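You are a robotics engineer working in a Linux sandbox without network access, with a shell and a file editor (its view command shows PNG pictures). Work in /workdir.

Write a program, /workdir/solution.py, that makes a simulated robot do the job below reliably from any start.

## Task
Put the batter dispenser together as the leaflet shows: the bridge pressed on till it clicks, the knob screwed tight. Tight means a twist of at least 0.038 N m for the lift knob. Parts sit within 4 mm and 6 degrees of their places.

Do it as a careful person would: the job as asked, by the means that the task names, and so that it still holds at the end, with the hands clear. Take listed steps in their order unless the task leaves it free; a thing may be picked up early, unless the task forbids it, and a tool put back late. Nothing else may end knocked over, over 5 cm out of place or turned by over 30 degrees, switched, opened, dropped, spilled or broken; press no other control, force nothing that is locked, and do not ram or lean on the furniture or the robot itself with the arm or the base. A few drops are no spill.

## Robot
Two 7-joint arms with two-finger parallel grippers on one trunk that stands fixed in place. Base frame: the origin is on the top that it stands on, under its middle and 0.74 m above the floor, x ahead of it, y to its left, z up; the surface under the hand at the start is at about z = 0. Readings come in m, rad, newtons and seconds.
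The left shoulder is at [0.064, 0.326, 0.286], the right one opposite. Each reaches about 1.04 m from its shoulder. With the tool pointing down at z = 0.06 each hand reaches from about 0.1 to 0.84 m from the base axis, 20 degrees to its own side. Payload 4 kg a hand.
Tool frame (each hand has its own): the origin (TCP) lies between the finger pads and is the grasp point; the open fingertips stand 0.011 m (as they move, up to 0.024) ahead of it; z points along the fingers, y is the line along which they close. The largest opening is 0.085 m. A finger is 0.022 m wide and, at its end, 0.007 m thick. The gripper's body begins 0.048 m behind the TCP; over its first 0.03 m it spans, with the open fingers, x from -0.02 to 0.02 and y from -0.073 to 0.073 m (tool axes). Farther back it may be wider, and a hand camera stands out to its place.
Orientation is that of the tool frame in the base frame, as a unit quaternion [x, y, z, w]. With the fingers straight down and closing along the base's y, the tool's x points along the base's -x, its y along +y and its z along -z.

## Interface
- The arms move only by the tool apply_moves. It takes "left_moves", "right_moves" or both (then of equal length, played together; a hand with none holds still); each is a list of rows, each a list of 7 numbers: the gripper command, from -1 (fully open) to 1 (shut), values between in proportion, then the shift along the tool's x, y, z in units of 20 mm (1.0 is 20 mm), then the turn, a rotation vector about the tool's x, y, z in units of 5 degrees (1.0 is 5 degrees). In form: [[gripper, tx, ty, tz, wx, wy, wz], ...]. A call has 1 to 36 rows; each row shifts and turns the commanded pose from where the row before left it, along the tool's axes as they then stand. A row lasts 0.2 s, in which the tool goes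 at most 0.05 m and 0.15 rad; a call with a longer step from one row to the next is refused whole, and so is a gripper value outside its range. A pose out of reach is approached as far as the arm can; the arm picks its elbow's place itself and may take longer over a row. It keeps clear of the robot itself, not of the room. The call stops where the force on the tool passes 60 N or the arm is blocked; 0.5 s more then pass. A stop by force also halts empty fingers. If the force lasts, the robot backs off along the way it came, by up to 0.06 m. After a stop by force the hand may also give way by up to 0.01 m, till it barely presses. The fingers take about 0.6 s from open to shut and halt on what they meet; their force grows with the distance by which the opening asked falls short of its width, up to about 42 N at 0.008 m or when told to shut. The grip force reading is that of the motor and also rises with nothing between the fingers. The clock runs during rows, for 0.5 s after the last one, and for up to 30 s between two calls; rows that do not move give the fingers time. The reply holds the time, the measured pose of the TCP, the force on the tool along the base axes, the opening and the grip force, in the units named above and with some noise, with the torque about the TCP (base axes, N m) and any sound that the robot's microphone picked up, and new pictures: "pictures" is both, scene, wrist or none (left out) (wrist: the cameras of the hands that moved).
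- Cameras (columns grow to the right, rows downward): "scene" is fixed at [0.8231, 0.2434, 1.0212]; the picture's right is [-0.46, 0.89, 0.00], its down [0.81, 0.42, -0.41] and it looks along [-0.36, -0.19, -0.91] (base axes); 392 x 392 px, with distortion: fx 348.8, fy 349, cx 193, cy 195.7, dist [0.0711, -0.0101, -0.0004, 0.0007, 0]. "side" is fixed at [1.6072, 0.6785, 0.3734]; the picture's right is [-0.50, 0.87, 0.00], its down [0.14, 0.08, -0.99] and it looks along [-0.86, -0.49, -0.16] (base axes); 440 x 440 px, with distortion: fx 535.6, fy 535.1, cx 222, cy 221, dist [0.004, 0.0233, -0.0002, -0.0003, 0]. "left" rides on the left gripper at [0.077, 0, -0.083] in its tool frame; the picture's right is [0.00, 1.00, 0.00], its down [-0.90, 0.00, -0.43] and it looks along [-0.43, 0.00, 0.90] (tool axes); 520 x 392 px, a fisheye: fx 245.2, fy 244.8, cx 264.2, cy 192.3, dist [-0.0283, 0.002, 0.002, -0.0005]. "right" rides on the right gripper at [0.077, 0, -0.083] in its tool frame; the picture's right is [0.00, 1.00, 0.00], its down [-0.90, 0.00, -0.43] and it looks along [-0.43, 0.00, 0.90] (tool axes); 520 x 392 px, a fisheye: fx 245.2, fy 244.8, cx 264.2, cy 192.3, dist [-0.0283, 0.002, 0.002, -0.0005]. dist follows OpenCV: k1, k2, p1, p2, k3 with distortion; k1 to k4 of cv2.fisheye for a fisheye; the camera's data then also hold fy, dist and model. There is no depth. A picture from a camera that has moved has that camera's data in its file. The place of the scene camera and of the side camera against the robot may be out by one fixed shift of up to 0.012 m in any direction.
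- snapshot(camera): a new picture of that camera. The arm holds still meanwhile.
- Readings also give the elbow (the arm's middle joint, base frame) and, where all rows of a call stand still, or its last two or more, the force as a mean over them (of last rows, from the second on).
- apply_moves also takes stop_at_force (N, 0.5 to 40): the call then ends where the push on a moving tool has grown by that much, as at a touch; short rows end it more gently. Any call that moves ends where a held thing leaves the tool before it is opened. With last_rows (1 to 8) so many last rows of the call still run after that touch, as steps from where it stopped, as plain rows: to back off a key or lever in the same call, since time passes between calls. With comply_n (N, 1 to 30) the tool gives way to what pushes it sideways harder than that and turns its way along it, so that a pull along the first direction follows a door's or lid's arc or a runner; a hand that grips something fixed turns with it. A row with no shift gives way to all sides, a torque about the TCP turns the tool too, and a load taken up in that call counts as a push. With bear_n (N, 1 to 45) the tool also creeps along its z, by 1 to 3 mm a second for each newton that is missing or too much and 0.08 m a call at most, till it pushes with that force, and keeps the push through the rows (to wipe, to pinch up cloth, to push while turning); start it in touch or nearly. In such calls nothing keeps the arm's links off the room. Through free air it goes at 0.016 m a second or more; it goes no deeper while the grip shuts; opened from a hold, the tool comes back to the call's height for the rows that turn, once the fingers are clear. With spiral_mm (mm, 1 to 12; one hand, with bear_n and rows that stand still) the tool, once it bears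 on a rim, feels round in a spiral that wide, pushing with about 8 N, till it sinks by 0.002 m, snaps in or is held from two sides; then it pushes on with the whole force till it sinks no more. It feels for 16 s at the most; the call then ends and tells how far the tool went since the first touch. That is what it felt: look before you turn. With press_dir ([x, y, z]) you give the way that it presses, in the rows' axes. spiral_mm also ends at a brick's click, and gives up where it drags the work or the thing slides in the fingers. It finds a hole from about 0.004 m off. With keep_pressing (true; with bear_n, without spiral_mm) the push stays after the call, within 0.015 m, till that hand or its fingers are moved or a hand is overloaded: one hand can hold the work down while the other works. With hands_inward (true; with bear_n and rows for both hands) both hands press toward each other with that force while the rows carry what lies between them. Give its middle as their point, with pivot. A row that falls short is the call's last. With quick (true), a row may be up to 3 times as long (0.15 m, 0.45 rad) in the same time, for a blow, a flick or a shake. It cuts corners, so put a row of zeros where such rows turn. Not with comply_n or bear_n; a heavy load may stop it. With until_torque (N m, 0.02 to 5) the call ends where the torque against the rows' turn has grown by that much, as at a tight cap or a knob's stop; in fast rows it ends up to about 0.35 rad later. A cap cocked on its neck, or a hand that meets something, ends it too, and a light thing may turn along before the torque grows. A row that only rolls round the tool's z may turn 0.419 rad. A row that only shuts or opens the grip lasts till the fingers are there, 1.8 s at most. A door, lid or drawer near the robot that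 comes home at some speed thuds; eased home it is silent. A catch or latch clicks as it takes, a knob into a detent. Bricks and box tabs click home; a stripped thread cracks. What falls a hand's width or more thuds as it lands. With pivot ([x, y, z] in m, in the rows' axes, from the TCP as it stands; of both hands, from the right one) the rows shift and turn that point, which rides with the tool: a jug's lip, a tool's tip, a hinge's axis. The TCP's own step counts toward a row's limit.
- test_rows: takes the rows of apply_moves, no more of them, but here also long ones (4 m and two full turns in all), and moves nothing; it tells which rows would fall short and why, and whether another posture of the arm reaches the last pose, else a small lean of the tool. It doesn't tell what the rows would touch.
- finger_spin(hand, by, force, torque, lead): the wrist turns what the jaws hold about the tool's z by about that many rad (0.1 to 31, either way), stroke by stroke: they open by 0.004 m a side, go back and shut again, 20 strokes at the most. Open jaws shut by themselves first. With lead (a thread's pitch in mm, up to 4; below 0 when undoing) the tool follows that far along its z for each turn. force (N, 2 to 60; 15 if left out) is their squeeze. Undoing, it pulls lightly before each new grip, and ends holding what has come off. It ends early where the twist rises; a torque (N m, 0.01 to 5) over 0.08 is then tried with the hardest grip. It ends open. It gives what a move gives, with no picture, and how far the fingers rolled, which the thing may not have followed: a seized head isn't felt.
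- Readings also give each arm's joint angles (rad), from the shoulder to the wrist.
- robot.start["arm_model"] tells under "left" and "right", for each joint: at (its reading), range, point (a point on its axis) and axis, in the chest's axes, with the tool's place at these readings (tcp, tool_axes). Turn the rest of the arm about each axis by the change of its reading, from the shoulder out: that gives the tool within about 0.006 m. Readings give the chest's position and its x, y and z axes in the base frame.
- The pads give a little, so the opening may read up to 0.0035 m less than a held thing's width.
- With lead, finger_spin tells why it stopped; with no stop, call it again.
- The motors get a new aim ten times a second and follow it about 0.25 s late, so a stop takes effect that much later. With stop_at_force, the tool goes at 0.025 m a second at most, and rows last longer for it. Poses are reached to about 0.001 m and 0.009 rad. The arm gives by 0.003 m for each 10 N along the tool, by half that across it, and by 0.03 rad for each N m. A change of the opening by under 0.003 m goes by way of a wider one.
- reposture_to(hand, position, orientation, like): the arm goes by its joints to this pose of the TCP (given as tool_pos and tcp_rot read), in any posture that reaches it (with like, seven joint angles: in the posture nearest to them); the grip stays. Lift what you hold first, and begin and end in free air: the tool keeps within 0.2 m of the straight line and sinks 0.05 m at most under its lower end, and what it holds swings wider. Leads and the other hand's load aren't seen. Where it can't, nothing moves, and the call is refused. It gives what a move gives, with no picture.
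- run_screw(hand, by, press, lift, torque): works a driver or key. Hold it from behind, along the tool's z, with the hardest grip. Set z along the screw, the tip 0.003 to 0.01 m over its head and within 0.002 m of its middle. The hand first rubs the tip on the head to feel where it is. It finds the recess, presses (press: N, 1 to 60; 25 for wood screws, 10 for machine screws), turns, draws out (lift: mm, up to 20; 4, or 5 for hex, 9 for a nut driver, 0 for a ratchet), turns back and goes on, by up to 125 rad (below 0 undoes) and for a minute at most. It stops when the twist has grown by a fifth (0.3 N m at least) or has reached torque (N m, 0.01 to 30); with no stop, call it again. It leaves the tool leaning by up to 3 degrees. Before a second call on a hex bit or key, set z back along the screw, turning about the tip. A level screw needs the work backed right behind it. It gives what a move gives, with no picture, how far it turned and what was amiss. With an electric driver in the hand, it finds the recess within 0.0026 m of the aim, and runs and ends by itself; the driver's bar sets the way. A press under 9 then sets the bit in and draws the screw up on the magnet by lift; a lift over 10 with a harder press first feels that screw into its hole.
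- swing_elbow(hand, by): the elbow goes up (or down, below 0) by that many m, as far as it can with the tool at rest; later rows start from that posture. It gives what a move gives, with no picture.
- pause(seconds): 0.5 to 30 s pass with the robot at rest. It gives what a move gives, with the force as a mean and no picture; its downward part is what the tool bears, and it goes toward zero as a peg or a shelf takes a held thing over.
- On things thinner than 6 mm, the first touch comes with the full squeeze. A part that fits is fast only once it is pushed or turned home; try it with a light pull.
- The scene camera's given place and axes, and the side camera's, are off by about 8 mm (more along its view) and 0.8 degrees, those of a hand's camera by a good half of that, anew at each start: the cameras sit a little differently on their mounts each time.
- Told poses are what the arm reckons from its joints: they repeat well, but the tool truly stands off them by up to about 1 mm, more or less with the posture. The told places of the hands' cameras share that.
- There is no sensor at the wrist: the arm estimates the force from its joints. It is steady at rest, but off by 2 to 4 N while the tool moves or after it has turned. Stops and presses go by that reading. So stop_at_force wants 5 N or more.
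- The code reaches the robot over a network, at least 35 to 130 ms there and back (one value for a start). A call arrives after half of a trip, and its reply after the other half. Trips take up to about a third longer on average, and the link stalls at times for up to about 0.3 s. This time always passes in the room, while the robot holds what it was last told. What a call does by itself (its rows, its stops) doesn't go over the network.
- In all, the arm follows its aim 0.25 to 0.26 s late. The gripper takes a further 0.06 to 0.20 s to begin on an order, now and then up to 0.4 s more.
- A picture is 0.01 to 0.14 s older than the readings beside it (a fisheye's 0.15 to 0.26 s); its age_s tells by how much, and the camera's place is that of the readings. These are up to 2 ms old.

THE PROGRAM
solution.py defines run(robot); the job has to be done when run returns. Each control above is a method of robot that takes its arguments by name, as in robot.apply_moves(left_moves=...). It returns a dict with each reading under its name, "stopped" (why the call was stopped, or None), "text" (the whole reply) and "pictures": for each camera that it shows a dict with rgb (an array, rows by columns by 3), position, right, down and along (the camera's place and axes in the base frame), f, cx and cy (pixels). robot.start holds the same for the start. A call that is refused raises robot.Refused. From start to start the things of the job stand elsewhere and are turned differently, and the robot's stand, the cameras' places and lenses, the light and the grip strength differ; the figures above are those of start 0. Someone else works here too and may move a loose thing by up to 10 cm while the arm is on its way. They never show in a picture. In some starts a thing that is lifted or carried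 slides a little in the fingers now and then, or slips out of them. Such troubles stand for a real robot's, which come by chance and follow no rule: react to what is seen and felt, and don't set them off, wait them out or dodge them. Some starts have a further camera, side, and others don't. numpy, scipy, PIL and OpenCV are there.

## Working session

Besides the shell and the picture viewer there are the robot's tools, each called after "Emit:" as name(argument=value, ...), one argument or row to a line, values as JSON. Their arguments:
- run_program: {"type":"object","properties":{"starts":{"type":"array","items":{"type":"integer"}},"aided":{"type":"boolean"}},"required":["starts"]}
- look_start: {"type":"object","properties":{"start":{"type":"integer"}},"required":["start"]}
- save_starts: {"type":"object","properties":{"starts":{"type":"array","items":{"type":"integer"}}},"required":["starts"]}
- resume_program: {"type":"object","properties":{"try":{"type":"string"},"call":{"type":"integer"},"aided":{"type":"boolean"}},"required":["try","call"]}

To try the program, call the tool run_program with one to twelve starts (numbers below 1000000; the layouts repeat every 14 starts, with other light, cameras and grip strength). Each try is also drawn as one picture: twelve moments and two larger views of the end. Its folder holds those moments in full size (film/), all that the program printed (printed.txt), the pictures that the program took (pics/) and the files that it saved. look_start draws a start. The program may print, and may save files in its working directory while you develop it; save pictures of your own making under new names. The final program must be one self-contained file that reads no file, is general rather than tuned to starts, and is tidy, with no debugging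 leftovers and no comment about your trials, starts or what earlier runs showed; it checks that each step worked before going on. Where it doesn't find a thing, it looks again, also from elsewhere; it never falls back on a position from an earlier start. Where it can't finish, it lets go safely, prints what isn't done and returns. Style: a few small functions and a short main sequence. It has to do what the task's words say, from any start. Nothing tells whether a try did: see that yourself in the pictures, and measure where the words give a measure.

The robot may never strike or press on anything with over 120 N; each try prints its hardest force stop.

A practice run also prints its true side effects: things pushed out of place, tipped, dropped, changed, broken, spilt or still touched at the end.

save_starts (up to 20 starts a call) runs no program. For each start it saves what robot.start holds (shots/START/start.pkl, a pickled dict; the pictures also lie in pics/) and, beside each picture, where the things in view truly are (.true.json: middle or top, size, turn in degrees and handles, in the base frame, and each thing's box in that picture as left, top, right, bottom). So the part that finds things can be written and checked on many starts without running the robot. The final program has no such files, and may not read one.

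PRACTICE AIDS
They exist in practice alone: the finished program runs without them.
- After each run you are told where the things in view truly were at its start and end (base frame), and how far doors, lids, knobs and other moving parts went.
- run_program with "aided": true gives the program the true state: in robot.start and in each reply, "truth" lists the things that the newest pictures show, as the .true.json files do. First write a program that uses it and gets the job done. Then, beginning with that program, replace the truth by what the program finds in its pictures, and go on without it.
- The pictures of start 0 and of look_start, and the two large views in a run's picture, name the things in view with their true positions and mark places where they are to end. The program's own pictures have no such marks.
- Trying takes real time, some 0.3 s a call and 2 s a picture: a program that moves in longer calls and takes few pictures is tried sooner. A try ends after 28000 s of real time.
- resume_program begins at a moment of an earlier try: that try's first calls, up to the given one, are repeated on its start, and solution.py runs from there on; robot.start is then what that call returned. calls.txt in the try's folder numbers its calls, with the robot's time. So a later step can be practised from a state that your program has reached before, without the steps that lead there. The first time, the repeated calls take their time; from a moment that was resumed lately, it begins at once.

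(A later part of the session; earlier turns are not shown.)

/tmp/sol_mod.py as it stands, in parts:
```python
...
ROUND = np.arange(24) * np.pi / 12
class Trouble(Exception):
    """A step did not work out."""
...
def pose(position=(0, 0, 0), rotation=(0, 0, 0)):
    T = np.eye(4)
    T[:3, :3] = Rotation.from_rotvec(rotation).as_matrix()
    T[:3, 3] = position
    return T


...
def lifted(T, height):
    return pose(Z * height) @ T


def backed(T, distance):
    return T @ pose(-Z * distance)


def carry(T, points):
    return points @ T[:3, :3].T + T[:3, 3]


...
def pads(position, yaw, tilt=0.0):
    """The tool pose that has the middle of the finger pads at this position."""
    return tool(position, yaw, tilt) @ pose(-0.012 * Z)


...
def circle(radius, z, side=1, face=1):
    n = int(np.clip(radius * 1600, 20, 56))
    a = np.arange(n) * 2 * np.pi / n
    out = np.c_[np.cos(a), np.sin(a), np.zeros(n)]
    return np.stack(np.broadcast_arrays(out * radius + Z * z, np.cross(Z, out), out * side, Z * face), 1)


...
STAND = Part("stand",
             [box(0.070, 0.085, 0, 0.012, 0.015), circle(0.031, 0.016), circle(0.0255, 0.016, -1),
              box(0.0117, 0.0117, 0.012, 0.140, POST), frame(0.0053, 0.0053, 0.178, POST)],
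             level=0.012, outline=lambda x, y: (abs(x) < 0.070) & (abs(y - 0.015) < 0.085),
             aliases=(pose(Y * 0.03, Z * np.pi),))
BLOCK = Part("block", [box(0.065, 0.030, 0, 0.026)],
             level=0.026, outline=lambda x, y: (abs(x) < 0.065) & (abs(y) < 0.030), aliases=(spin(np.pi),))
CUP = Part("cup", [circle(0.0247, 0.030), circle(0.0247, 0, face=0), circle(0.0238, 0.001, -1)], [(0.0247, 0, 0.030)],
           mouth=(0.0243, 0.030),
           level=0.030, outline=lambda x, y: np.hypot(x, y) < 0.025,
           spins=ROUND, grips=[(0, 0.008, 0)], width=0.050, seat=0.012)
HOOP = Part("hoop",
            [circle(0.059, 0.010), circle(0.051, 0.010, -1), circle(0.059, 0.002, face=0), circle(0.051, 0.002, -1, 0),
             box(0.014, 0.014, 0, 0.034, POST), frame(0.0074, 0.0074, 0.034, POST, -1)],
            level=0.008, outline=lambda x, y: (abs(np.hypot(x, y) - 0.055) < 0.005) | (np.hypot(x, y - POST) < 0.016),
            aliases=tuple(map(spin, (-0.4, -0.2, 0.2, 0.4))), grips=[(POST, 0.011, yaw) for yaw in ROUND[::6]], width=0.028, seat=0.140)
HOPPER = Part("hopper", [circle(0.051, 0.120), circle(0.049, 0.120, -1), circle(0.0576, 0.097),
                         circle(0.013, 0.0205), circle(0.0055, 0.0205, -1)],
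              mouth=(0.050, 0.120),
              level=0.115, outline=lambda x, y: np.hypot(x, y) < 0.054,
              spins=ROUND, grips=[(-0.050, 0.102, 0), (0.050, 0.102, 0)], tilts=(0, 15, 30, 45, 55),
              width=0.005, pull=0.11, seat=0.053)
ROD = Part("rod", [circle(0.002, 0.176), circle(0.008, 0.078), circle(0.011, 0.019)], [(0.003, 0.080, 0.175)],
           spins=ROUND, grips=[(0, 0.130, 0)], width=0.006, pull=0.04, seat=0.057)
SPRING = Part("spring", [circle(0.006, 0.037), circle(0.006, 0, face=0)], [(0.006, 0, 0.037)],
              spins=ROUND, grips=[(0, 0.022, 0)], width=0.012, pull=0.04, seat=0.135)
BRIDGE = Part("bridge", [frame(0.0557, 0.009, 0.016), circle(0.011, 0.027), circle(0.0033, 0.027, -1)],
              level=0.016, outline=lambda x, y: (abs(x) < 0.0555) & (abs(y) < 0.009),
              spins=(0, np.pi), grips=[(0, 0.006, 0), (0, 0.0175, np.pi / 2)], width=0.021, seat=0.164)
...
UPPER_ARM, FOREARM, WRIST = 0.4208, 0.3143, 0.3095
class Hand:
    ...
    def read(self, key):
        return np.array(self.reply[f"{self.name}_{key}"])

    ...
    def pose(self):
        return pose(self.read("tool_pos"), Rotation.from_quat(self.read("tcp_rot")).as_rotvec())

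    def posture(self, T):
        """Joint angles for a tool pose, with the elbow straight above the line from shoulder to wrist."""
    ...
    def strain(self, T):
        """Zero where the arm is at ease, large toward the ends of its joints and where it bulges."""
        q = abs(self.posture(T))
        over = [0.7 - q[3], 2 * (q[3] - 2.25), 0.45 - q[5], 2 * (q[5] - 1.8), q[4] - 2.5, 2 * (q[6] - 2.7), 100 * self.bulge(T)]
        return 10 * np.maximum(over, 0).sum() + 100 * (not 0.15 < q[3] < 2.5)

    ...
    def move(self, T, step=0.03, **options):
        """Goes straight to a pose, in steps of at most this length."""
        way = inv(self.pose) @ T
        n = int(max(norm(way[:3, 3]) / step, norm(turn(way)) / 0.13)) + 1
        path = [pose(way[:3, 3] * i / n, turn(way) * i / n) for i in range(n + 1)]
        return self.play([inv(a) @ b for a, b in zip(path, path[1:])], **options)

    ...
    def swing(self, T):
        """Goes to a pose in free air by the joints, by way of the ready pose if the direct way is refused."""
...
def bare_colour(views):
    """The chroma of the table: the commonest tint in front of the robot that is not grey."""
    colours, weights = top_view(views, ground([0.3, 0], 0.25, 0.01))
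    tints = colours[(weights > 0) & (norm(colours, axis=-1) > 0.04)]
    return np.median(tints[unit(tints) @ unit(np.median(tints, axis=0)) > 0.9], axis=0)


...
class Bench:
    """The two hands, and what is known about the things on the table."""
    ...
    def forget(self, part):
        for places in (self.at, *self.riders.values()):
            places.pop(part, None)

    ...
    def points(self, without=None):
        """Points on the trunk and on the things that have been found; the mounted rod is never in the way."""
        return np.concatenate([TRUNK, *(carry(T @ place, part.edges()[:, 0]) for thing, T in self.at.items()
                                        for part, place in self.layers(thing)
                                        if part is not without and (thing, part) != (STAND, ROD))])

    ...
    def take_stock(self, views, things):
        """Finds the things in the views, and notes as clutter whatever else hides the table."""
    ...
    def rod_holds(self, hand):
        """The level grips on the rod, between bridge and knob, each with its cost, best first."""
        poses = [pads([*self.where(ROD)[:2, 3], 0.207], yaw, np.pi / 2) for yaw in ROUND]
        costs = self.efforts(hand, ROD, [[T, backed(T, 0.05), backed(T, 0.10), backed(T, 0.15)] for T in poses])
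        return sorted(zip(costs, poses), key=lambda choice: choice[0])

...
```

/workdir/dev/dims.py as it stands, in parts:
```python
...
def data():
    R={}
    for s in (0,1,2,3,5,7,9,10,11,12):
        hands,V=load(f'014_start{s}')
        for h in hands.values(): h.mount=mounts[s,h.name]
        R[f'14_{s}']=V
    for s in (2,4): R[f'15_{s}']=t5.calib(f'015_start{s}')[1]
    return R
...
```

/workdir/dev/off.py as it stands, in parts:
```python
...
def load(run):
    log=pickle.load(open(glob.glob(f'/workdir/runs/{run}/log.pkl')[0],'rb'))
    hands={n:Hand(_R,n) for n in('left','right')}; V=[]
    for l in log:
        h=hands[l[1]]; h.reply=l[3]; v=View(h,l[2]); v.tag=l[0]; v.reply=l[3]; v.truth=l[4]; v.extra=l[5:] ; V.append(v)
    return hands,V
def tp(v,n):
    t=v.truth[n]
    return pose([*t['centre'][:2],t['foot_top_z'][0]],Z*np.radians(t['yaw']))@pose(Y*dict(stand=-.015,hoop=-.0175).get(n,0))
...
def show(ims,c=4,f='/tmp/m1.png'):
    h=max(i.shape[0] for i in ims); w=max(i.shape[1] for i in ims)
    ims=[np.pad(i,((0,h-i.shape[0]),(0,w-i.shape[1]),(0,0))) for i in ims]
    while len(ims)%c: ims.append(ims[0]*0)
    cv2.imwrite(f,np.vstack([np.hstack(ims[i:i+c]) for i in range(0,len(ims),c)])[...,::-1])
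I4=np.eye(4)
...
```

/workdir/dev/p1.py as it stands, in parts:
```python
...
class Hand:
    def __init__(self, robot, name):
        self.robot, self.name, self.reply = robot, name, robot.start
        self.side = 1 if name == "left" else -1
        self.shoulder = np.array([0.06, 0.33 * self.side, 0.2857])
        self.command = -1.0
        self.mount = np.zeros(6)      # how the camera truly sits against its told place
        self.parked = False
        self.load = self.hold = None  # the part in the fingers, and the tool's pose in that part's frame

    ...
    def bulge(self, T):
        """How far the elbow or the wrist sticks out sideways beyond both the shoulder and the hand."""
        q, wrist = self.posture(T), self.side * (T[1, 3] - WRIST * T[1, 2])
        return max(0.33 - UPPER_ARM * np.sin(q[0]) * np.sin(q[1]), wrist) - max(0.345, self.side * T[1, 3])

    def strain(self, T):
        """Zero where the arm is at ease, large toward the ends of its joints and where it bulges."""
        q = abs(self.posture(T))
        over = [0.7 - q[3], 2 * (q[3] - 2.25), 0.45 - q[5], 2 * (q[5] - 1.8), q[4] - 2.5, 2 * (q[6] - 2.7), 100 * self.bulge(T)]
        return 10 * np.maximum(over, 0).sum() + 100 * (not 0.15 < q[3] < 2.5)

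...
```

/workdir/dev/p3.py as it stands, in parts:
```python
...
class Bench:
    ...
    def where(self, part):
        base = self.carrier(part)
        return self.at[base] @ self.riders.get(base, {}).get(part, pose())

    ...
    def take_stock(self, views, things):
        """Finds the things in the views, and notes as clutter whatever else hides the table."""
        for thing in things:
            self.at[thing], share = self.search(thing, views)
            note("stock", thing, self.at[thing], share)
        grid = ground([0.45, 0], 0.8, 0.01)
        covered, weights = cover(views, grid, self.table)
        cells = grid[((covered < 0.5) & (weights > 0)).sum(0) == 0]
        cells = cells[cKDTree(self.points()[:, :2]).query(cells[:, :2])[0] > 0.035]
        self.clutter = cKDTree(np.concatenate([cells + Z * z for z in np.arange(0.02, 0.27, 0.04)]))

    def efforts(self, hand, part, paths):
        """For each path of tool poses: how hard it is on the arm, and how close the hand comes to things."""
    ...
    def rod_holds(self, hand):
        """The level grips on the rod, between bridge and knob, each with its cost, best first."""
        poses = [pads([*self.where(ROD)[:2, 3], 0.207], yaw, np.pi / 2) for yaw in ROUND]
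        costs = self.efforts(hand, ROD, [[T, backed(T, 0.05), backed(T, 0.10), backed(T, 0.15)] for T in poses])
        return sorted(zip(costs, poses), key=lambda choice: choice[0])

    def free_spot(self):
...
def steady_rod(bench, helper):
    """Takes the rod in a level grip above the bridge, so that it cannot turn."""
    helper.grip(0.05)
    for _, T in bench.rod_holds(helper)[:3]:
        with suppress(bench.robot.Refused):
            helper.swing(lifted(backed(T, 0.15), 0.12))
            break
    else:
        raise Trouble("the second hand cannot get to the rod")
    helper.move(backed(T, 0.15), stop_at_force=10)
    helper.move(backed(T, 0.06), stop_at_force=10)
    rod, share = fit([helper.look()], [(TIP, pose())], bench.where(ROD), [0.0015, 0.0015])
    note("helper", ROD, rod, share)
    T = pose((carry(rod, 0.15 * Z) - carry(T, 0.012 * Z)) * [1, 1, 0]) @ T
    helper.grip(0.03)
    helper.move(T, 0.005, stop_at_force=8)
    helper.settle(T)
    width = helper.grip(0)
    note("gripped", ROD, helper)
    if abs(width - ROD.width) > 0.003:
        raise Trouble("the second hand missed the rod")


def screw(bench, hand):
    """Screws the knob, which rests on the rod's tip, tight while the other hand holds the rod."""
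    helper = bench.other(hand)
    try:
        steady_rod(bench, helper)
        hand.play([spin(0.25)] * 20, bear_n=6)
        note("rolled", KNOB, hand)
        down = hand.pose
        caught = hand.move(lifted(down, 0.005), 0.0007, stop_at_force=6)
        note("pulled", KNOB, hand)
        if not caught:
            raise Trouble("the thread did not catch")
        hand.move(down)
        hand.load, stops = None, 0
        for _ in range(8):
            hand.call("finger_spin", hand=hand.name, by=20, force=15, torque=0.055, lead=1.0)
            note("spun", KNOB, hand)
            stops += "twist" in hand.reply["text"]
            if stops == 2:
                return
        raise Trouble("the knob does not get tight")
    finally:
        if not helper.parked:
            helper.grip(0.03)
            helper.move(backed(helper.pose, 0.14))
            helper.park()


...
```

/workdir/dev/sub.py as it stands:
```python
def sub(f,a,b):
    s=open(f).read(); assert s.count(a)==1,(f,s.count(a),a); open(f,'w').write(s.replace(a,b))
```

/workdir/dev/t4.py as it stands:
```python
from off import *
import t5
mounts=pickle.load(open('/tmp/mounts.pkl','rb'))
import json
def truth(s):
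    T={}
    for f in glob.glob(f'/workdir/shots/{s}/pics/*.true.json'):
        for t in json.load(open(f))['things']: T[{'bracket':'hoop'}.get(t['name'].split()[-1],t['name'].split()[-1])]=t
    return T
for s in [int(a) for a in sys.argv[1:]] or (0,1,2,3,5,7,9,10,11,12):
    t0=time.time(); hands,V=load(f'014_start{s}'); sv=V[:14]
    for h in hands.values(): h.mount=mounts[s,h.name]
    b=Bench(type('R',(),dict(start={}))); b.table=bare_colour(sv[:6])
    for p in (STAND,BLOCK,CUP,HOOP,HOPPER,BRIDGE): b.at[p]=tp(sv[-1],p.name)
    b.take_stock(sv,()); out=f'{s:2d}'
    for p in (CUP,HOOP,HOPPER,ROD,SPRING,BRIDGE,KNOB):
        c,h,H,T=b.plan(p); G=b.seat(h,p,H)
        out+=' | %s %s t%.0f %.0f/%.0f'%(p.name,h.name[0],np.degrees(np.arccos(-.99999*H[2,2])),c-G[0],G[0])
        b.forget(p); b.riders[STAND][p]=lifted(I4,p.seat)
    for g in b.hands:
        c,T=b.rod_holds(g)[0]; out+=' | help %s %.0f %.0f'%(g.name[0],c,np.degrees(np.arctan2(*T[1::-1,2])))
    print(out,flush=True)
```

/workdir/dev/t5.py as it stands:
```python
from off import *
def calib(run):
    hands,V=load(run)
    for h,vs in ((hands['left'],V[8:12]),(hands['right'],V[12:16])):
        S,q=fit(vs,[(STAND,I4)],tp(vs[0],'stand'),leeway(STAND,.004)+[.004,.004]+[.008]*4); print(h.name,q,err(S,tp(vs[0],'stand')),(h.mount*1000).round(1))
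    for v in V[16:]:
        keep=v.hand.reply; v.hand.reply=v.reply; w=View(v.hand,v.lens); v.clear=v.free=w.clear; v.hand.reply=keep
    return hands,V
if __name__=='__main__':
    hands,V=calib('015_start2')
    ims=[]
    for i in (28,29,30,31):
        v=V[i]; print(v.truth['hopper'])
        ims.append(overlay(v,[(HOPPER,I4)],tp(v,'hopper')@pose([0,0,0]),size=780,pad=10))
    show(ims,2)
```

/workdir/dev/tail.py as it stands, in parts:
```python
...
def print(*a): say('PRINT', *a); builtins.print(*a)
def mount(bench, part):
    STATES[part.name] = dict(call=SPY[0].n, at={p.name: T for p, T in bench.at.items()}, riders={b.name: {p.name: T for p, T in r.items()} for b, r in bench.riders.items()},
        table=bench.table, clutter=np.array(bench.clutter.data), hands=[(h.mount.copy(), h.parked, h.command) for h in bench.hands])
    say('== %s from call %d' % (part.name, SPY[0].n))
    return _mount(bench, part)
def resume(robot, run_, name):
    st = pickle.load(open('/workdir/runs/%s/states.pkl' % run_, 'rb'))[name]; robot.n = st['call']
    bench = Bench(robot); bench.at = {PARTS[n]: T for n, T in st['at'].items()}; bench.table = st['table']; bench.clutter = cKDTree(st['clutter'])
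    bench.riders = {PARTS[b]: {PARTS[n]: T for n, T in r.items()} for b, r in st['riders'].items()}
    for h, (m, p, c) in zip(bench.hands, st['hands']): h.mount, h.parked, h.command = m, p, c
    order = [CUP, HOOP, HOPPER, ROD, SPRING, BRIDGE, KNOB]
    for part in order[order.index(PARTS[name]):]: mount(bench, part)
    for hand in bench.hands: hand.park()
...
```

```bash
cd /workdir/dev; cat > t10.py <<'E'
from off import *
import t5
mounts=pickle.load(open('/tmp/mounts.pkl','rb')); ims=[]
def bench(s):
    if s==4: hands,V=t5.calib('016_start4'); sv=V[:16]
    else:
        hands,V=load(f'014_start{s}'); sv=V[:14]
        for h in hands.values(): h.mount=mounts[s,h.name]
    b=Bench(type('R',(),dict(start={}))); b.table=bare_colour(sv[:6])
    for p in (STAND,BLOCK,CUP,HOOP,HOPPER,BRIDGE): b.at[p]=tp(sv[-1],p.name)
    b.take_stock(sv,()); b.truth=sv[-1].truth; return b
if __name__=='__main__':
  for s in (1,2,4,5,9,12):
    b=bench(s)
    for p in (CUP,HOOP,HOPPER,ROD,SPRING,BRIDGE): b.forget(p); b.riders[STAND][p]=lifted(I4,p.seat)
    im=np.full((600,600,3),255,np.uint8); px=lambda P:np.int32(np.c_[300-P[:,1]*400,500-P[:,0]*400])
    for u in px(b.clutter.data[b.clutter.data[:,2]<.03]): cv2.circle(im,tuple(u),2,(150,150,150),-1)
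    for u in px(b.points()): cv2.circle(im,tuple(u),1,(200,0,0),-1)
    t=b.truth['leaflet']; cv2.polylines(im,[px(carry(pose(t['centre'],Z*np.radians(t['yaw'])),np.array([[.21,.096,0],[-.21,.096,0],[-.21,-.096,0],[.21,-.096,0]])))],True,(0,0,0))
    print(s)
    for h in b.hands:
        out=[]
        for c,T in sorted(b.rod_holds(h),key=lambda c:np.arctan2(*c[1][1::-1,2])):
            st=h.strain(T),h.strain(backed(T,.15)); 
            if st[0]<30: out.append('%.0f:%.0f(%.0f,%.0f)'%(np.degrees(np.arctan2(*T[1::-1,2])),c-20,*st))
        print('  ',h.name,*out)
        T=b.rod_holds(h)[0][1]; cv2.polylines(im,[px(np.array([T[:3,3],backed(T,.31)[:3,3],h.shoulder]))],False,(0,150,0) if h.side>0 else (0,0,255),2)
    ims.append(im)
  show(ims,3)
E
python -B t10.py
```

```text
1
   left -165:1146(7,11) -150:1106(1,7) -135:1085(0,70) -120:1148(9,139) -0:43(2,0) 15:1236(0,0) 30:38(0,6) 45:13(1,8) 60:1172(7,12) 75:1104(9,19) 90:1141(13,128) 105:1147(16,130) 120:1152(20,132) 135:1151(19,132) 150:1146(16,130) 165:1140(12,128) 180:1155(9,18)
   right -165:1139(14,125) -75:1148(21,127) -60:1136(12,124) -45:1129(7,122) -30:34(3,9) -15:39(0,4) -0:41(0,0) 15:1236(0,0) 30:38(4,3) 105:46(2,41) 120:3(0,0) 135:14(0,1) 150:1092(1,6) 165:1132(4,13) 180:1131(9,123)
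2
   left -165:22(7,12) -150:59(6,47) -135:1172(29,143) -0:58(4,8) 15:47(1,6) 30:1185(0,7) 45:58(0,9) 60:22(7,11) 75:1094(9,14) 90:35(11,17) 105:48(13,21) 120:78(15,27) 135:54(16,27) 150:39(14,22) 165:31(11,17) 180:26(9,14)
   right -165:1141(18,123) -45:1136(14,122) -30:1126(6,120) -15:55(2,7) -0:48(0,2) 15:40(0,0) 30:1177(0,0) 45:1109(4,105) 105:19(2,3) 120:37(0,0) 135:11(0,0) 150:7(0,4) 165:16(3,10) 180:1128(8,121)
left 0.8923766816143498 (0.4 1.6 0.0 -0.8d) [  0.8  -2.8  -1.  -17.7  -3.6  -2.5]
right 0.9221698113207547 (-0.3 1.2 0.0 -0.2d) [ 3.5 -5.7  6.  -7.1  2.6  0.5]
4
   left -165:1152(5,14) -150:1115(2,8) -135:58(0,6) -120:1082(0,77) -105:1126(1,124) -15:31(4,1) -0:1192(0,0) 15:35(0,1) 30:18(0,5) 45:58(3,10) 60:1256(7,20) 75:1136(10,126) 90:1142(14,128) 105:1150(19,130) 120:1161(27,134) 135:1155(24,131) 150:1146(16,129) 165:1139(12,127) 180:1134(9,125)
   right -165:1140(13,127) -150:1148(19,129) -135:1156(25,131) -105:1154(23,131) -90:1145(17,128) -75:1138(12,126) -60:1132(8,124) -45:1200(4,11) -30:24(1,6) -15:28(0,2) -0:1192(0,0) 15:37(3,0) 105:1098(1,97) 120:52(0,49) 135:6(0,3) 150:12(2,8) 165:39(5,15) 180:1133(9,124)
5
   left -165:1154(6,9) -150:1122(0,7) -135:1090(0,55) -120:1125(1,125) -15:57(5,0) -0:70(0,0) 15:1237(0,6) 30:69(0,7) 45:29(6,9) 60:1183(8,14) 75:1237(11,23) 90:1143(14,129) 105:1149(18,131) 120:1161(21,140) 135:1148(18,131) 150:1143(14,129) 165:1179(11,23) 180:1167(8,13)
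   right -165:1136(11,125) -150:1144(16,127) -135:1154(25,130) -75:1145(18,128) -60:1137(12,125) -45:1130(7,123) -30:49(4,10) -15:58(0,5) -0:71(0,1) 15:1231(0,0) 30:67(4,1) 105:75(4,68) 120:7(0,2) 135:61(0,0) 150:1133(0,4) 165:1158(3,9) 180:1129(7,122)
9
   left -165:1126(1,6) -150:49(0,2) -135:2(0,0) -120:60(3,54) -30:28(4,0) -15:1113(0,0) -0:1209(0,2) 15:69(0,6) 30:35(3,10) 45:30(7,18) 60:1137(11,127) 75:1143(15,129) 90:1150(19,131) 105:1163(24,139) 120:1151(20,131) 135:1144(15,129) 150:1138(11,127) 165:1160(8,20) 180:1149(5,11)
   right -165:1144(8,17) -150:1139(11,127) -135:1144(15,129) -120:1150(19,131) -105:1160(22,138) -90:1149(18,131) -75:1143(14,129) -60:1137(10,127) -45:25(7,15) -30:36(3,9) -15:1119(0,6) -0:1208(0,2) 15:63(0,0) 30:27(5,0) 120:1082(4,75) 135:67(0,0) 150:1110(0,3) 165:1139(0,7) 180:1149(6,11)
12
   left -165:35(8,17) 15:63(9,8) 30:40(8,7) 45:1206(1,8) 60:21(8,10) 75:25(7,12) 90:24(8,14) 105:36(9,16) 120:33(11,19) 135:36(12,21) 150:39(13,21) 165:44(11,19) 180:39(10,17)
   right -15:1120(4,116) -0:1112(0,3) 15:46(0,0) 30:25(0,0) 45:1198(0,2) 60:1114(3,111) 75:1146(7,139) 90:1115(3,112) 105:12(0,2) 120:3(0,0) 135:3(0,0) 150:8(0,3) 165:1119(3,116) 180:1133(13,119)
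```

View /tmp/m1.png

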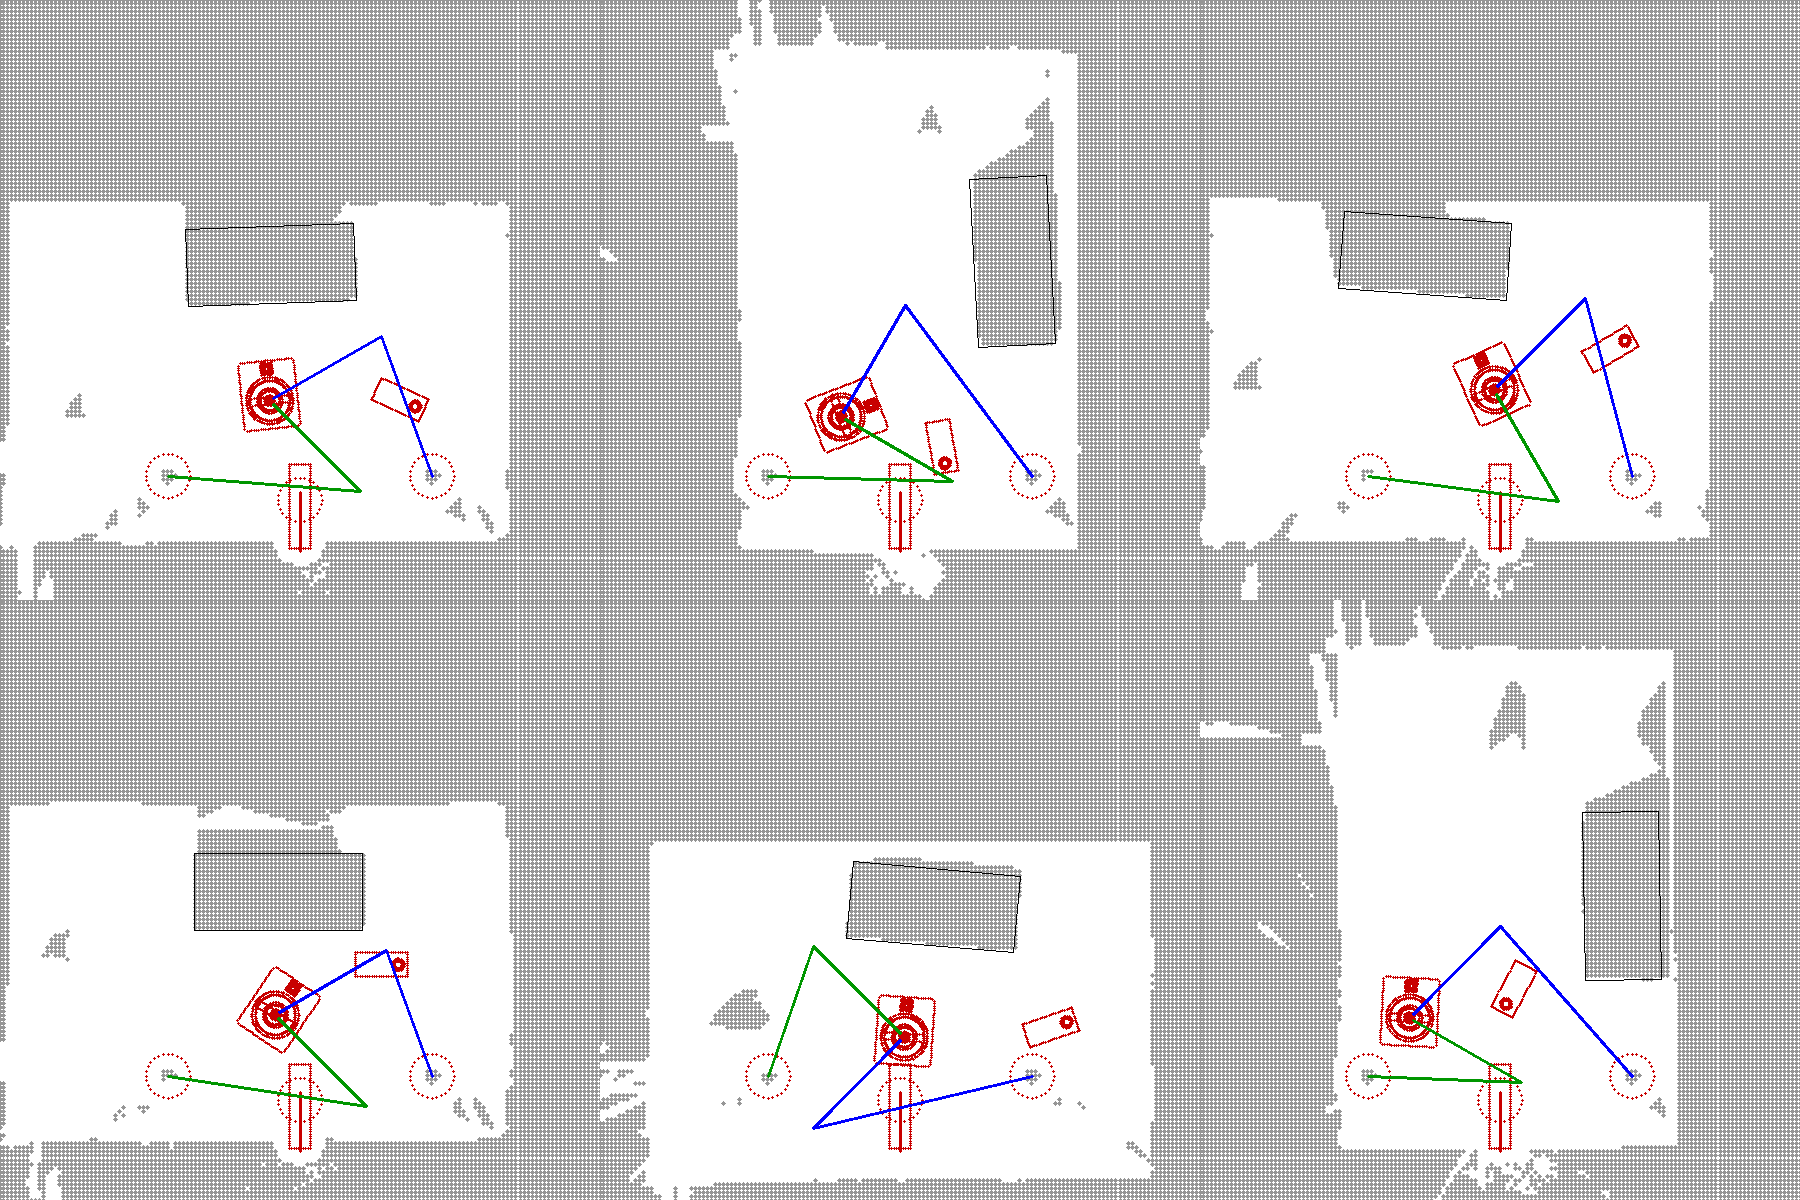

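```bash
cd /workdir/dev; python -B - <<'E'
from sub import sub
sub('p1.py','''        """How far the elbow or the wrist sticks out sideways beyond both the shoulder and the hand."""''','''        """How far the elbow or the wrist sticks out sideways beyond both the hand and the room that is known."""''')
sub('p1.py','''max(0.345, self.side * T[1, 3])''','''max(self.room, self.side * T[1, 3])''')
sub('p1.py','''        self.command = -1.0
''','''        self.room = 0.345             # how far to its side no wall can be in the arm's way
        self.command = -1.0
''')
sub('p1.py','''        over = [0.7 - q[3], 2 * (q[3] - 2.25), 0.45 - q[5], 2 * (q[5] - 1.8), q[4] - 2.5, 2 * (q[6] - 2.7), 100 * self.bulge(T)]
''','''        over = [8 * (q[0] - 1.45), 0.7 - q[3], 2 * (q[3] - 2.25), q[4] - 2.5, 0.45 - q[5], 2 * (q[5] - 1.8),
                2 * (q[6] - 2.7), 100 * self.bulge(T)]
''')
sub('p3.py','''        cells = grid[((covered < 0.5) & (weights > 0)).sum(0) == 0]
        cells = cells[cKDTree''','''        bare = ((covered < 0.5) & (weights > 0)).any(0)
        beyond = grid[0, bare[abs(grid[:, 0, 0] - 0.15) < 0.2].mean(0) < 0.3, 1]
        for hand in self.hands:
            hand.room = max(hand.room, min(abs(beyond[beyond * hand.side > 0.33]), default=0.8) - 0.095)
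        cells = grid[~bare]
        cells = cells[cKDTree''')
sub('tail.py','(h.mount.copy(), h.parked, h.command)','(h.mount.copy(), h.parked, h.command, h.room)')
sub('tail.py','for h, (m, p, c) in zip(bench.hands, st[\'hands\']): h.mount, h.parked, h.command = m, p, c','for h, s in zip(bench.hands, st[\'hands\']): h.mount, h.parked, h.command, h.room = s')
sub('t4.py','''out=f'{s:2d}\'''','''out=f'{s:2d} room %.2f %.2f'%(b.hands[0].room,b.hands[1].room)''')
E
python -B t4.py; python -B t10.py | grep -v "^left\|^right" | sed 's/ -\?[0-9]*:1[0-9][0-9][0-9]([0-9,]*)//g'
```

```text
 0 room 0.34 0.35 | cup r t0 0/0 | hoop l t0 0/0 | hopper l t45 6/6 | rod r t0 -0/-0 | spring l t0 -0/-0 | bridge r t0 -0/0 | knob l t0 19/-0 | help l 29 45 | help r 39 -15
 1 room 0.66 0.43 | cup r t0 0/0 | hoop r t0 0/0 | hopper l t0 1/0 | rod l t0 -0/-0 | spring l t0 0/-0 | bridge r t0 38/0 | knob l t0 3/-0 | help l 22 -120 | help r 23 120
 2 room 0.34 0.35 | cup r t0 -0/0 | hoop l t0 0/0 | hopper r t30 3/3 | rod r t0 1/-0 | spring l t15 1/1 | bridge r t0 0/0 | knob l t0 15/63 | help l 42 -165 | help r 27 150
 3 room 0.34 0.35 | cup r t15 1/1 | hoop r t0 -0/0 | hopper l t30 3/3 | rod r t0 -0/0 | spring l t0 0/0 | bridge l t0 0/0 | knob l t0 1/3 | help l 27 -15 | help r 21 -30
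 5 room 0.65 0.44 | cup l t15 1/1 | hoop r t0 1/0 | hopper l t0 0/0 | rod l t0 0/-0 | spring l t0 0/-0 | bridge r t0 0/0 | knob l t0 5/-0 | help l 23 -120 | help r 25 120
 7 room 0.65 0.43 | cup r t0 0/0 | hoop r t0 0/0 | hopper l t0 1/0 | rod l t0 -0/0 | spring l t0 0/0 | bridge l t0 0/0 | knob l t0 1/0 | help l 24 -120 | help r 21 135
 9 room 0.55 0.54 | cup l t0 -0/2 | hoop r t15 1/1 | hopper l t0 -0/0 | rod l t15 3/1 | spring l t15 1/1 | bridge l t0 0/0 | knob l t0 1221/0 | help l 22 -135 | help r 27 120
10 room 0.34 0.35 | cup l t15 1/1 | hoop l t0 0/0 | hopper l t45 7/6 | rod l t0 -0/-0 | spring l t0 -0/-0 | bridge r t0 0/0 | knob l t0 14/-0 | help l 24 -120 | help r 34 -30
11 room 0.34 0.35 | cup r t0 0/0 | hoop l t0 0/0 | hopper r t45 6/6 | rod l t0 0/0 | spring l t0 0/0 | bridge l t0 0/0 | knob l t0 14/0 | help l 26 30 | help r 34 -15
12 room 0.34 0.35 | cup r t0 0/0 | hoop l t15 1/1 | hopper r t0 1/0 | rod r t0 -0/-0 | spring r t0 -0/-0 | bridge r t0 0/0 | knob r t0 24/-0 | help l 44 90 | help r 23 135
1
   left -135:21(0,6) -120:2(0,0) -105:5(3,0) 45:58(17,37)
   right 105:5(2,0) 120:3(0,0) 135:14(0,1)
2
   left -165:22(7,12) -150:59(6,47) 60:55(19,33) 90:35(11,17) 105:48(13,21) 120:78(15,27) 135:54(16,27) 150:39(14,22) 165:31(11,17) 180:26(9,14)
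   right 105:19(2,3) 120:37(0,0) 135:11(0,0) 150:7(0,4) 165:16(3,10)
4
   left -135:56(0,4) -120:5(0,0) -105:4(1,0) 30:75(20,42)
   right -30:79(20,42) 105:11(1,7) 120:3(0,0) 135:6(0,3) 150:12(2,8) 165:39(5,15)
5
   left -135:40(0,6) -120:3(1,0)
   right 105:10(4,2) 120:5(0,0) 135:61(0,0)
9
   left -150:49(0,2) -135:2(0,0) -120:6(3,0)
   right 120:7(4,0) 135:67(0,0)
12
   left -165:35(8,17) 60:58(21,34) 75:31(7,18) 90:24(8,14) 105:36(9,16) 120:33(11,19) 135:36(12,21) 150:39(13,21) 165:44(11,19) 180:39(10,17)
   right 105:12(0,2) 120:3(0,0) 135:3(0,0) 150:8(0,3)
```

```bash
cd /workdir/dev; python -B - <<'E'
from sub import sub
sub('p3.py','''        """The level grips on the rod, between bridge and knob, each with its cost, best first."""
        poses = [pads([*self.where(ROD)[:2, 3], 0.207], yaw, np.pi / 2) for yaw in ROUND]
        costs = self.efforts(hand, ROD, [[T, backed(T, 0.05), backed(T, 0.10), backed(T, 0.15)] for T in poses])
        return sorted(zip(costs, poses), key=lambda choice: choice[0])
''','''        """The paths to a level grip on the rod between bridge and knob, each with its cost, best first."""
        poses = [pads([*self.where(ROD)[:2, 3], 0.207], yaw, np.pi / 2) for yaw in ROUND]
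        paths = [[lifted(backed(T, 0.10), 0.06), backed(T, 0.06), T] for T in poses]
        return sorted(zip(self.efforts(hand, ROD, paths), paths), key=lambda choice: choice[0])
''')
sub('p3.py','''    for _, T in bench.rod_holds(helper)[:3]:
        with suppress(bench.robot.Refused):
            helper.swing(lifted(backed(T, 0.15), 0.12))
            break
    else:
        raise Trouble("the second hand cannot get to the rod")
    helper.move(backed(T, 0.15), stop_at_force=10)
    helper.move(backed(T, 0.06), stop_at_force=10)
''','''    for _, (far, near, T) in bench.rod_holds(helper)[:3]:
        with suppress(bench.robot.Refused):
            helper.swing(far)
            break
    else:
        raise Trouble("the second hand cannot get to the rod")
    helper.move(near, stop_at_force=10)
''')
sub('p3.py','''            helper.move(backed(helper.pose, 0.14))
''','''            helper.move(backed(helper.pose, 0.06))
            helper.move(lifted(backed(helper.pose, 0.04), 0.06))
''')
s=open('t10.py').read().replace('for c,T in sorted(b.rod_holds(h),key=lambda c:np.arctan2(*c[1][1::-1,2])):','for c,(F,N,T) in sorted(b.rod_holds(h),key=lambda c:np.arctan2(*c[1][2][1::-1,2])):').replace('h.strain(backed(T,.15))','h.strain(F)').replace('T=b.rod_holds(h)[0][1];','T=b.rod_holds(h)[0][1][2];').replace('(1,2,4,5,9,12)','(0,2,3,10,11,12)')
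open('t10.py','w').write(s)
sub('t4.py','c,T=b.rod_holds(g)[0];','c,(_,_,T)=b.rod_holds(g)[0];')
E
python -B t4.py 0 2 3 10 11 12| cut -d'|' -f1,8-; python -B t10.py | grep -v "^left\|^right" | sed 's/ -\?[0-9]*:1[0-9][0-9][0-9]([0-9,]*)//g'
```

```text
 0 room 0.34 0.35 | knob l t0 11/-0 | help l 25 30 | help r 31 -15
 2 room 0.34 0.35 | knob l t0 14/63 | help l 41 -165 | help r 26 150
 3 room 0.34 0.35 | knob l t0 1/3 | help l 21 -0 | help r 21 -15
10 room 0.34 0.35 | knob l t0 6/-0 | help l 21 -105 | help r 26 -45
11 room 0.34 0.35 | knob l t0 4/0 | help l 22 30 | help r 24 15
12 room 0.34 0.35 | knob r t0 24/-0 | help l 44 90 | help r 22 120
0
   left -135:54(6,45) 15:12(0,11) 30:5(0,4) 45:5(0,3) 60:13(3,7) 75:41(7,15)
   right -45:17(4,10) -30:52(0,8) -15:11(0,11) -0:14(0,14) 15:14(0,13) 75:22(0,3) 90:40(0,0) 105:37(0,0) 120:31(0,2) 135:23(3,9)
2
   left -165:21(7,11) -150:31(6,21) 60:50(19,29) 75:47(9,17) 90:34(11,16) 105:46(13,19) 120:63(15,22) 135:45(16,23) 150:36(14,20) 165:30(11,16) 180:25(9,13)
   right 105:20(2,4) 120:25(0,0) 135:6(0,0) 150:6(0,3) 165:13(3,8)
3
   left -120:6(0,3) -105:2(0,0) -90:3(0,0) -75:3(0,0) -60:7(0,4) -15:1(0,1) -0:1(0,0) 15:1(0,0) 30:62(0,1)
   right -60:11(2,6) -45:3(0,1) -30:1(0,0) -15:1(0,0)
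10
   left -135:12(3,8) -120:3(0,2) -105:1(0,0) -90:6(0,4) -75:6(0,3) -15:18(0,16) -0:19(0,15) 15:24(0,12) 30:65(0,8)
   right -75:26(7,16) -60:13(3,7) -45:6(0,3) -30:7(0,5) -15:15(0,12) -0:30(3,23)
11
   left 15:4(0,2) 30:2(0,0) 45:5(0,2) 60:29(2,7)
   right -45:17(3,11) -30:16(0,2) -15:7(0,4) -0:8(0,5) 15:4(0,2) 75:35(0,0) 90:41(0,0) 105:37(0,0) 120:15(0,3)
12
   left -165:31(8,13) 60:54(21,30) 75:25(7,15) 90:24(8,13) 105:28(9,15) 120:30(11,17) 135:34(12,19) 150:37(13,20) 165:42(11,18) 180:38(10,16)
   right 105:6(0,2) 120:2(0,0) 135:3(0,0) 150:7(0,2) 165:25(3,9)
```

View /tmp/m1.png

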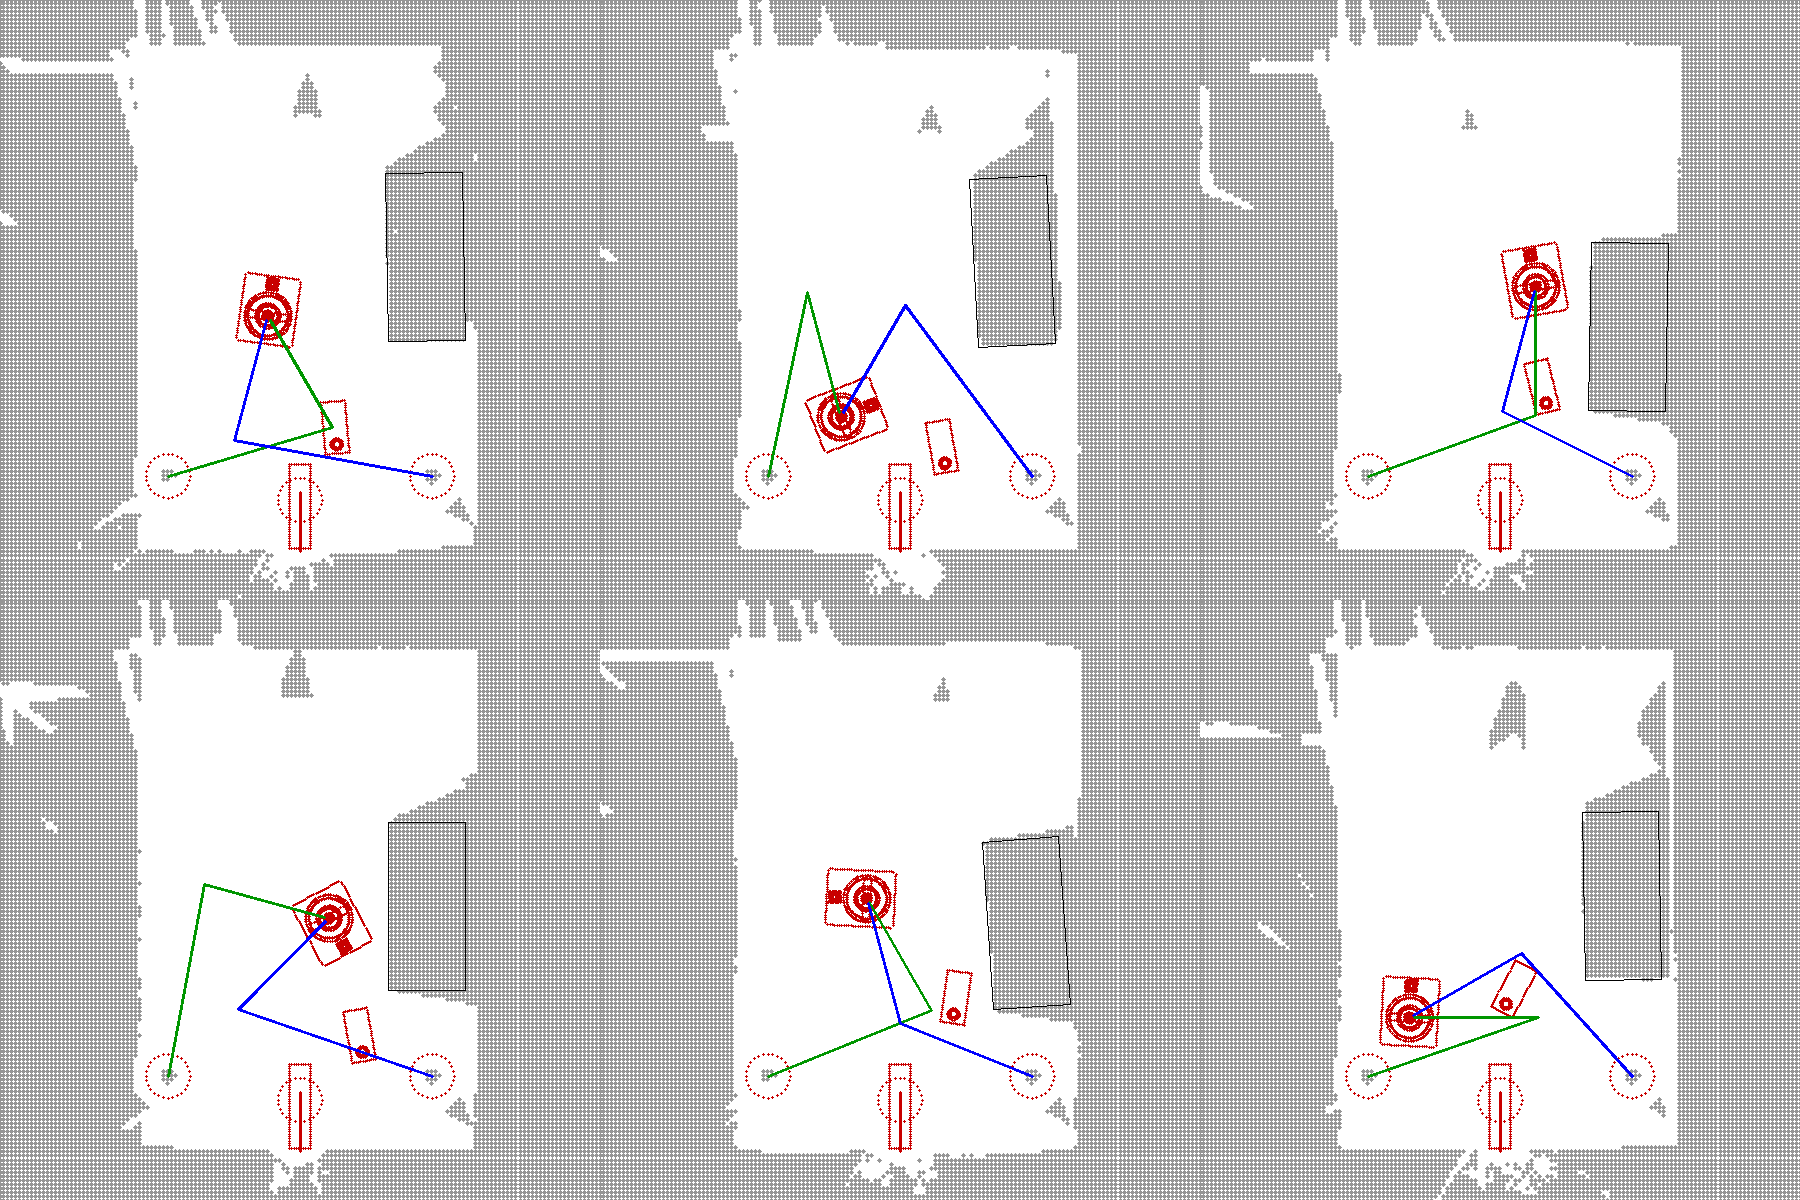

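```bash
cd /workdir/dev; python -B - <<'E'
from off import *
hands,V=load('016_start4')
for i,v in enumerate(V):
    if i<16: continue
    h=v.hand; h.reply=v.reply; q=h.posture(h.pose); az=-h.side*q[0]
    e=h.shoulder+UPPER_ARM*np.array([np.sin(q[1])*np.cos(az),np.sin(q[1])*np.sin(az),np.cos(q[1])])
    print(i,h.name[0],h.read('joint angles').round(2),q.round(2),(1000*(h.read('elbow')-e)).round(0))
E
```

```text
16 l [ 1.39  0.65 -0.03  1.53  0.02  0.96 -0.11] [ 1.41  0.65  0.    1.53 -0.01  0.96 -0.1 ] [11.  1.  0.]
17 l [ 1.41  0.72 -0.    1.57  0.    0.84 -0.1 ] [ 1.41  0.72  0.    1.57 -0.    0.84 -0.1 ] [7. 1. 0.]
18 l [ 0.81  0.24  0.02  1.81 -0.    1.1   2.72] [0.8  0.24 0.   1.81 0.   1.1  2.71] [3. 2. 0.]
19 l [ 1.03  0.37 -0.02  1.61  0.    1.16  2.47] [ 1.04  0.37  0.    1.61 -0.    1.15  2.47] [ 8.  3. -0.]
20 l [ 0.81  0.2   0.03  1.73 -0.01  1.21  2.74] [ 0.79  0.2   0.    1.73 -0.    1.21  2.74] [3. 3. 0.]
21 l [ 1.03  0.34 -0.01  1.53  0.01  1.27  2.47] [1.05 0.34 0.   1.53 0.   1.27 2.48] [ 6.  3. -0.]
22 r [ 1.22  0.97 -0.01  0.86  0.02  1.32  0.41] [1.22 0.97 0.   0.86 0.   1.32 0.42] [ 7. -3.  1.]
23 r [ 1.21  1.   -0.02  0.95  0.02  1.18  0.43] [ 1.22  1.    0.    0.95 -0.    1.19  0.44] [ 9. -3. -0.]
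24 r [ 1.03  0.37 -0.01  1.6   0.    1.17 -2.2 ] [ 1.04  0.37  0.    1.6  -0.    1.17 -2.2 ] [ 6. -4.  0.]
25 r [ 0.92  0.6   0.02  1.23 -0.01  1.31 -2.07] [ 0.91  0.6   0.    1.23  0.    1.32 -2.08] [ 2. -3.  1.]
26 r [ 1.04  0.34  0.    1.52  0.    1.28 -2.2 ] [ 1.04  0.34  0.    1.52 -0.    1.29 -2.2 ] [ 5. -3. -0.]
27 r [ 0.92  0.58  0.04  1.14 -0.02  1.43 -2.06] [ 0.91  0.58  0.    1.13  0.    1.43 -2.08] [ 1. -2.  0.]
28 l [-0.42  0.14  0.07  1.96 -0.01  1.04 -0.3 ] [-0.47  0.14  0.    1.95  0.    1.05 -0.31] [-2.  2. -0.]
29 l [-0.42  0.2   0.06  2.07 -0.02  0.86 -0.3 ] [-0.46  0.2   0.    2.07  0.    0.86 -0.32] [-1.  1.  0.]
30 l [ 0.87 -0.04 -0.02  1.81  0.    1.38  1.57] [ 0.9  -0.05  0.    1.81  0.01  1.37  1.57] [ 4.  3. -0.]
31 l [ 0.87  0.2  -0.03  1.54  0.    1.4   1.58] [ 0.89  0.2   0.    1.55 -0.    1.4   1.58] [6. 4. 0.]
32 l [ 0.85 -0.06 -0.01  1.98 -0.02  1.22  1.62] [ 0.87 -0.06  0.    1.98 -0.01  1.22  1.61] [3. 3. 1.]
33 l [ 0.87  0.22 -0.02  1.67  0.    1.25  1.58] [ 0.89  0.22  0.    1.67 -0.    1.25  1.59] [6. 5. 1.]
34 l [ 1.09  0.88 -0.01  0.62  0.    1.63  1.26] [1.09 0.88 0.   0.63 0.   1.62 1.26] [ 6.  3. -1.]
35 l [ 1.08  0.9  -0.02  0.76  0.01  1.48  1.27] [ 1.09  0.9   0.    0.76 -0.    1.49  1.27] [7. 4. 0.]
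36 l [ 0.83  0.02 -0.05  1.65 -0.    1.47  1.6 ] [ 0.88  0.02  0.    1.65 -0.    1.47  1.59] [5. 4. 1.]
37 l [0.89 0.3  0.   1.31 0.   1.52 1.59] [0.89 0.3  0.   1.31 0.   1.52 1.58] [5. 3. 0.]
38 l [ 0.81  0.04 -0.06  1.78 -0.01  1.33  1.62] [ 0.87  0.04  0.    1.78 -0.01  1.33  1.61] [ 4.  5. -0.]
39 l [ 0.83  0.32 -0.07  1.43  0.02  1.4   1.57] [ 0.89  0.32  0.    1.43 -0.    1.39  1.59] [10.  8. -1.]
40 l [ 1.09  1.07  0.02  0.53 -0.02  1.55 -0.55] [ 1.09  1.07  0.    0.53  0.    1.54 -0.56] [ 4.  2. -0.]
41 l [ 1.09  1.09  0.01  0.64 -0.02  1.41 -0.55] [ 1.08  1.09  0.    0.64 -0.01  1.41 -0.56] [ 4.  2. -0.]
42 l [ 0.85  0.04 -0.04  1.8   0.    1.3   1.6 ] [0.88 0.04 0.   1.8  0.   1.3  1.6 ] [ 4.  4. -0.]
43 l [ 0.92  0.32  0.04  1.46 -0.01  1.36  1.6 ] [ 0.89  0.32  0.    1.46 -0.    1.36  1.59] [1. 1. 0.]
44 l [ 0.88  0.06 -0.    1.86  0.    1.23  1.59] [ 0.89  0.06  0.    1.86 -0.    1.23  1.58] [ 4.  4. -0.]
45 l [ 0.91  0.33  0.03  1.51 -0.01  1.3   1.59] [ 0.89  0.33  0.    1.51 -0.    1.3   1.58] [2. 1. 0.]
46 l [ 0.84  0.73  0.02  1.38 -0.01  1.03 -2.33] [ 0.84  0.73  0.    1.38  0.    1.03 -2.34] [ 3.  3. -0.]
47 l [ 0.85  0.8   0.02  1.42 -0.01  0.92 -2.31] [ 0.84  0.8   0.    1.42  0.01  0.92 -2.33] [2. 2. 1.]
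48 l [ 0.99  0.11 -0.14  1.78  0.01  1.25  0.04] [ 1.12  0.11  0.    1.79 -0.01  1.25  0.05] [11.  5. -0.]
49 l [ 0.78  0.16 -0.02  1.72  0.01  1.26  0.37] [0.8  0.16 0.   1.72 0.   1.26 0.37] [5. 5. 0.]
50 l [ 1.03  0.11 -0.12  1.75  0.02  1.28  0.01] [1.14 0.11 0.   1.76 0.01 1.28 0.02] [ 9.  4. -0.]
51 l [0.8  0.16 0.   1.7  0.   1.29 0.37] [0.8  0.16 0.   1.7  0.   1.29 0.36] [3. 4. 0.]
52 r [ 0.08  0.27  0.03  2.08 -0.01  0.78 -1.09] [ 0.06  0.27  0.    2.08  0.01  0.79 -1.11] [ 0. -3.  0.]
53 r [ 0.07  0.38  0.03  2.15 -0.02  0.61 -1.07] [ 0.05  0.38  0.    2.15 -0.01  0.61 -1.09] [ 1. -2.  0.]
54 r [ 1.04  0.39 -0.06  1.4   0.02  1.35  2.41] [1.08 0.39 0.   1.4  0.   1.35 2.43] [10. -5. -0.]
55 r [ 0.82  0.24 -0.04  1.6   0.01  1.3   2.67] [0.85 0.24 0.   1.61 0.   1.3  2.67] [ 7. -6. -0.]
```

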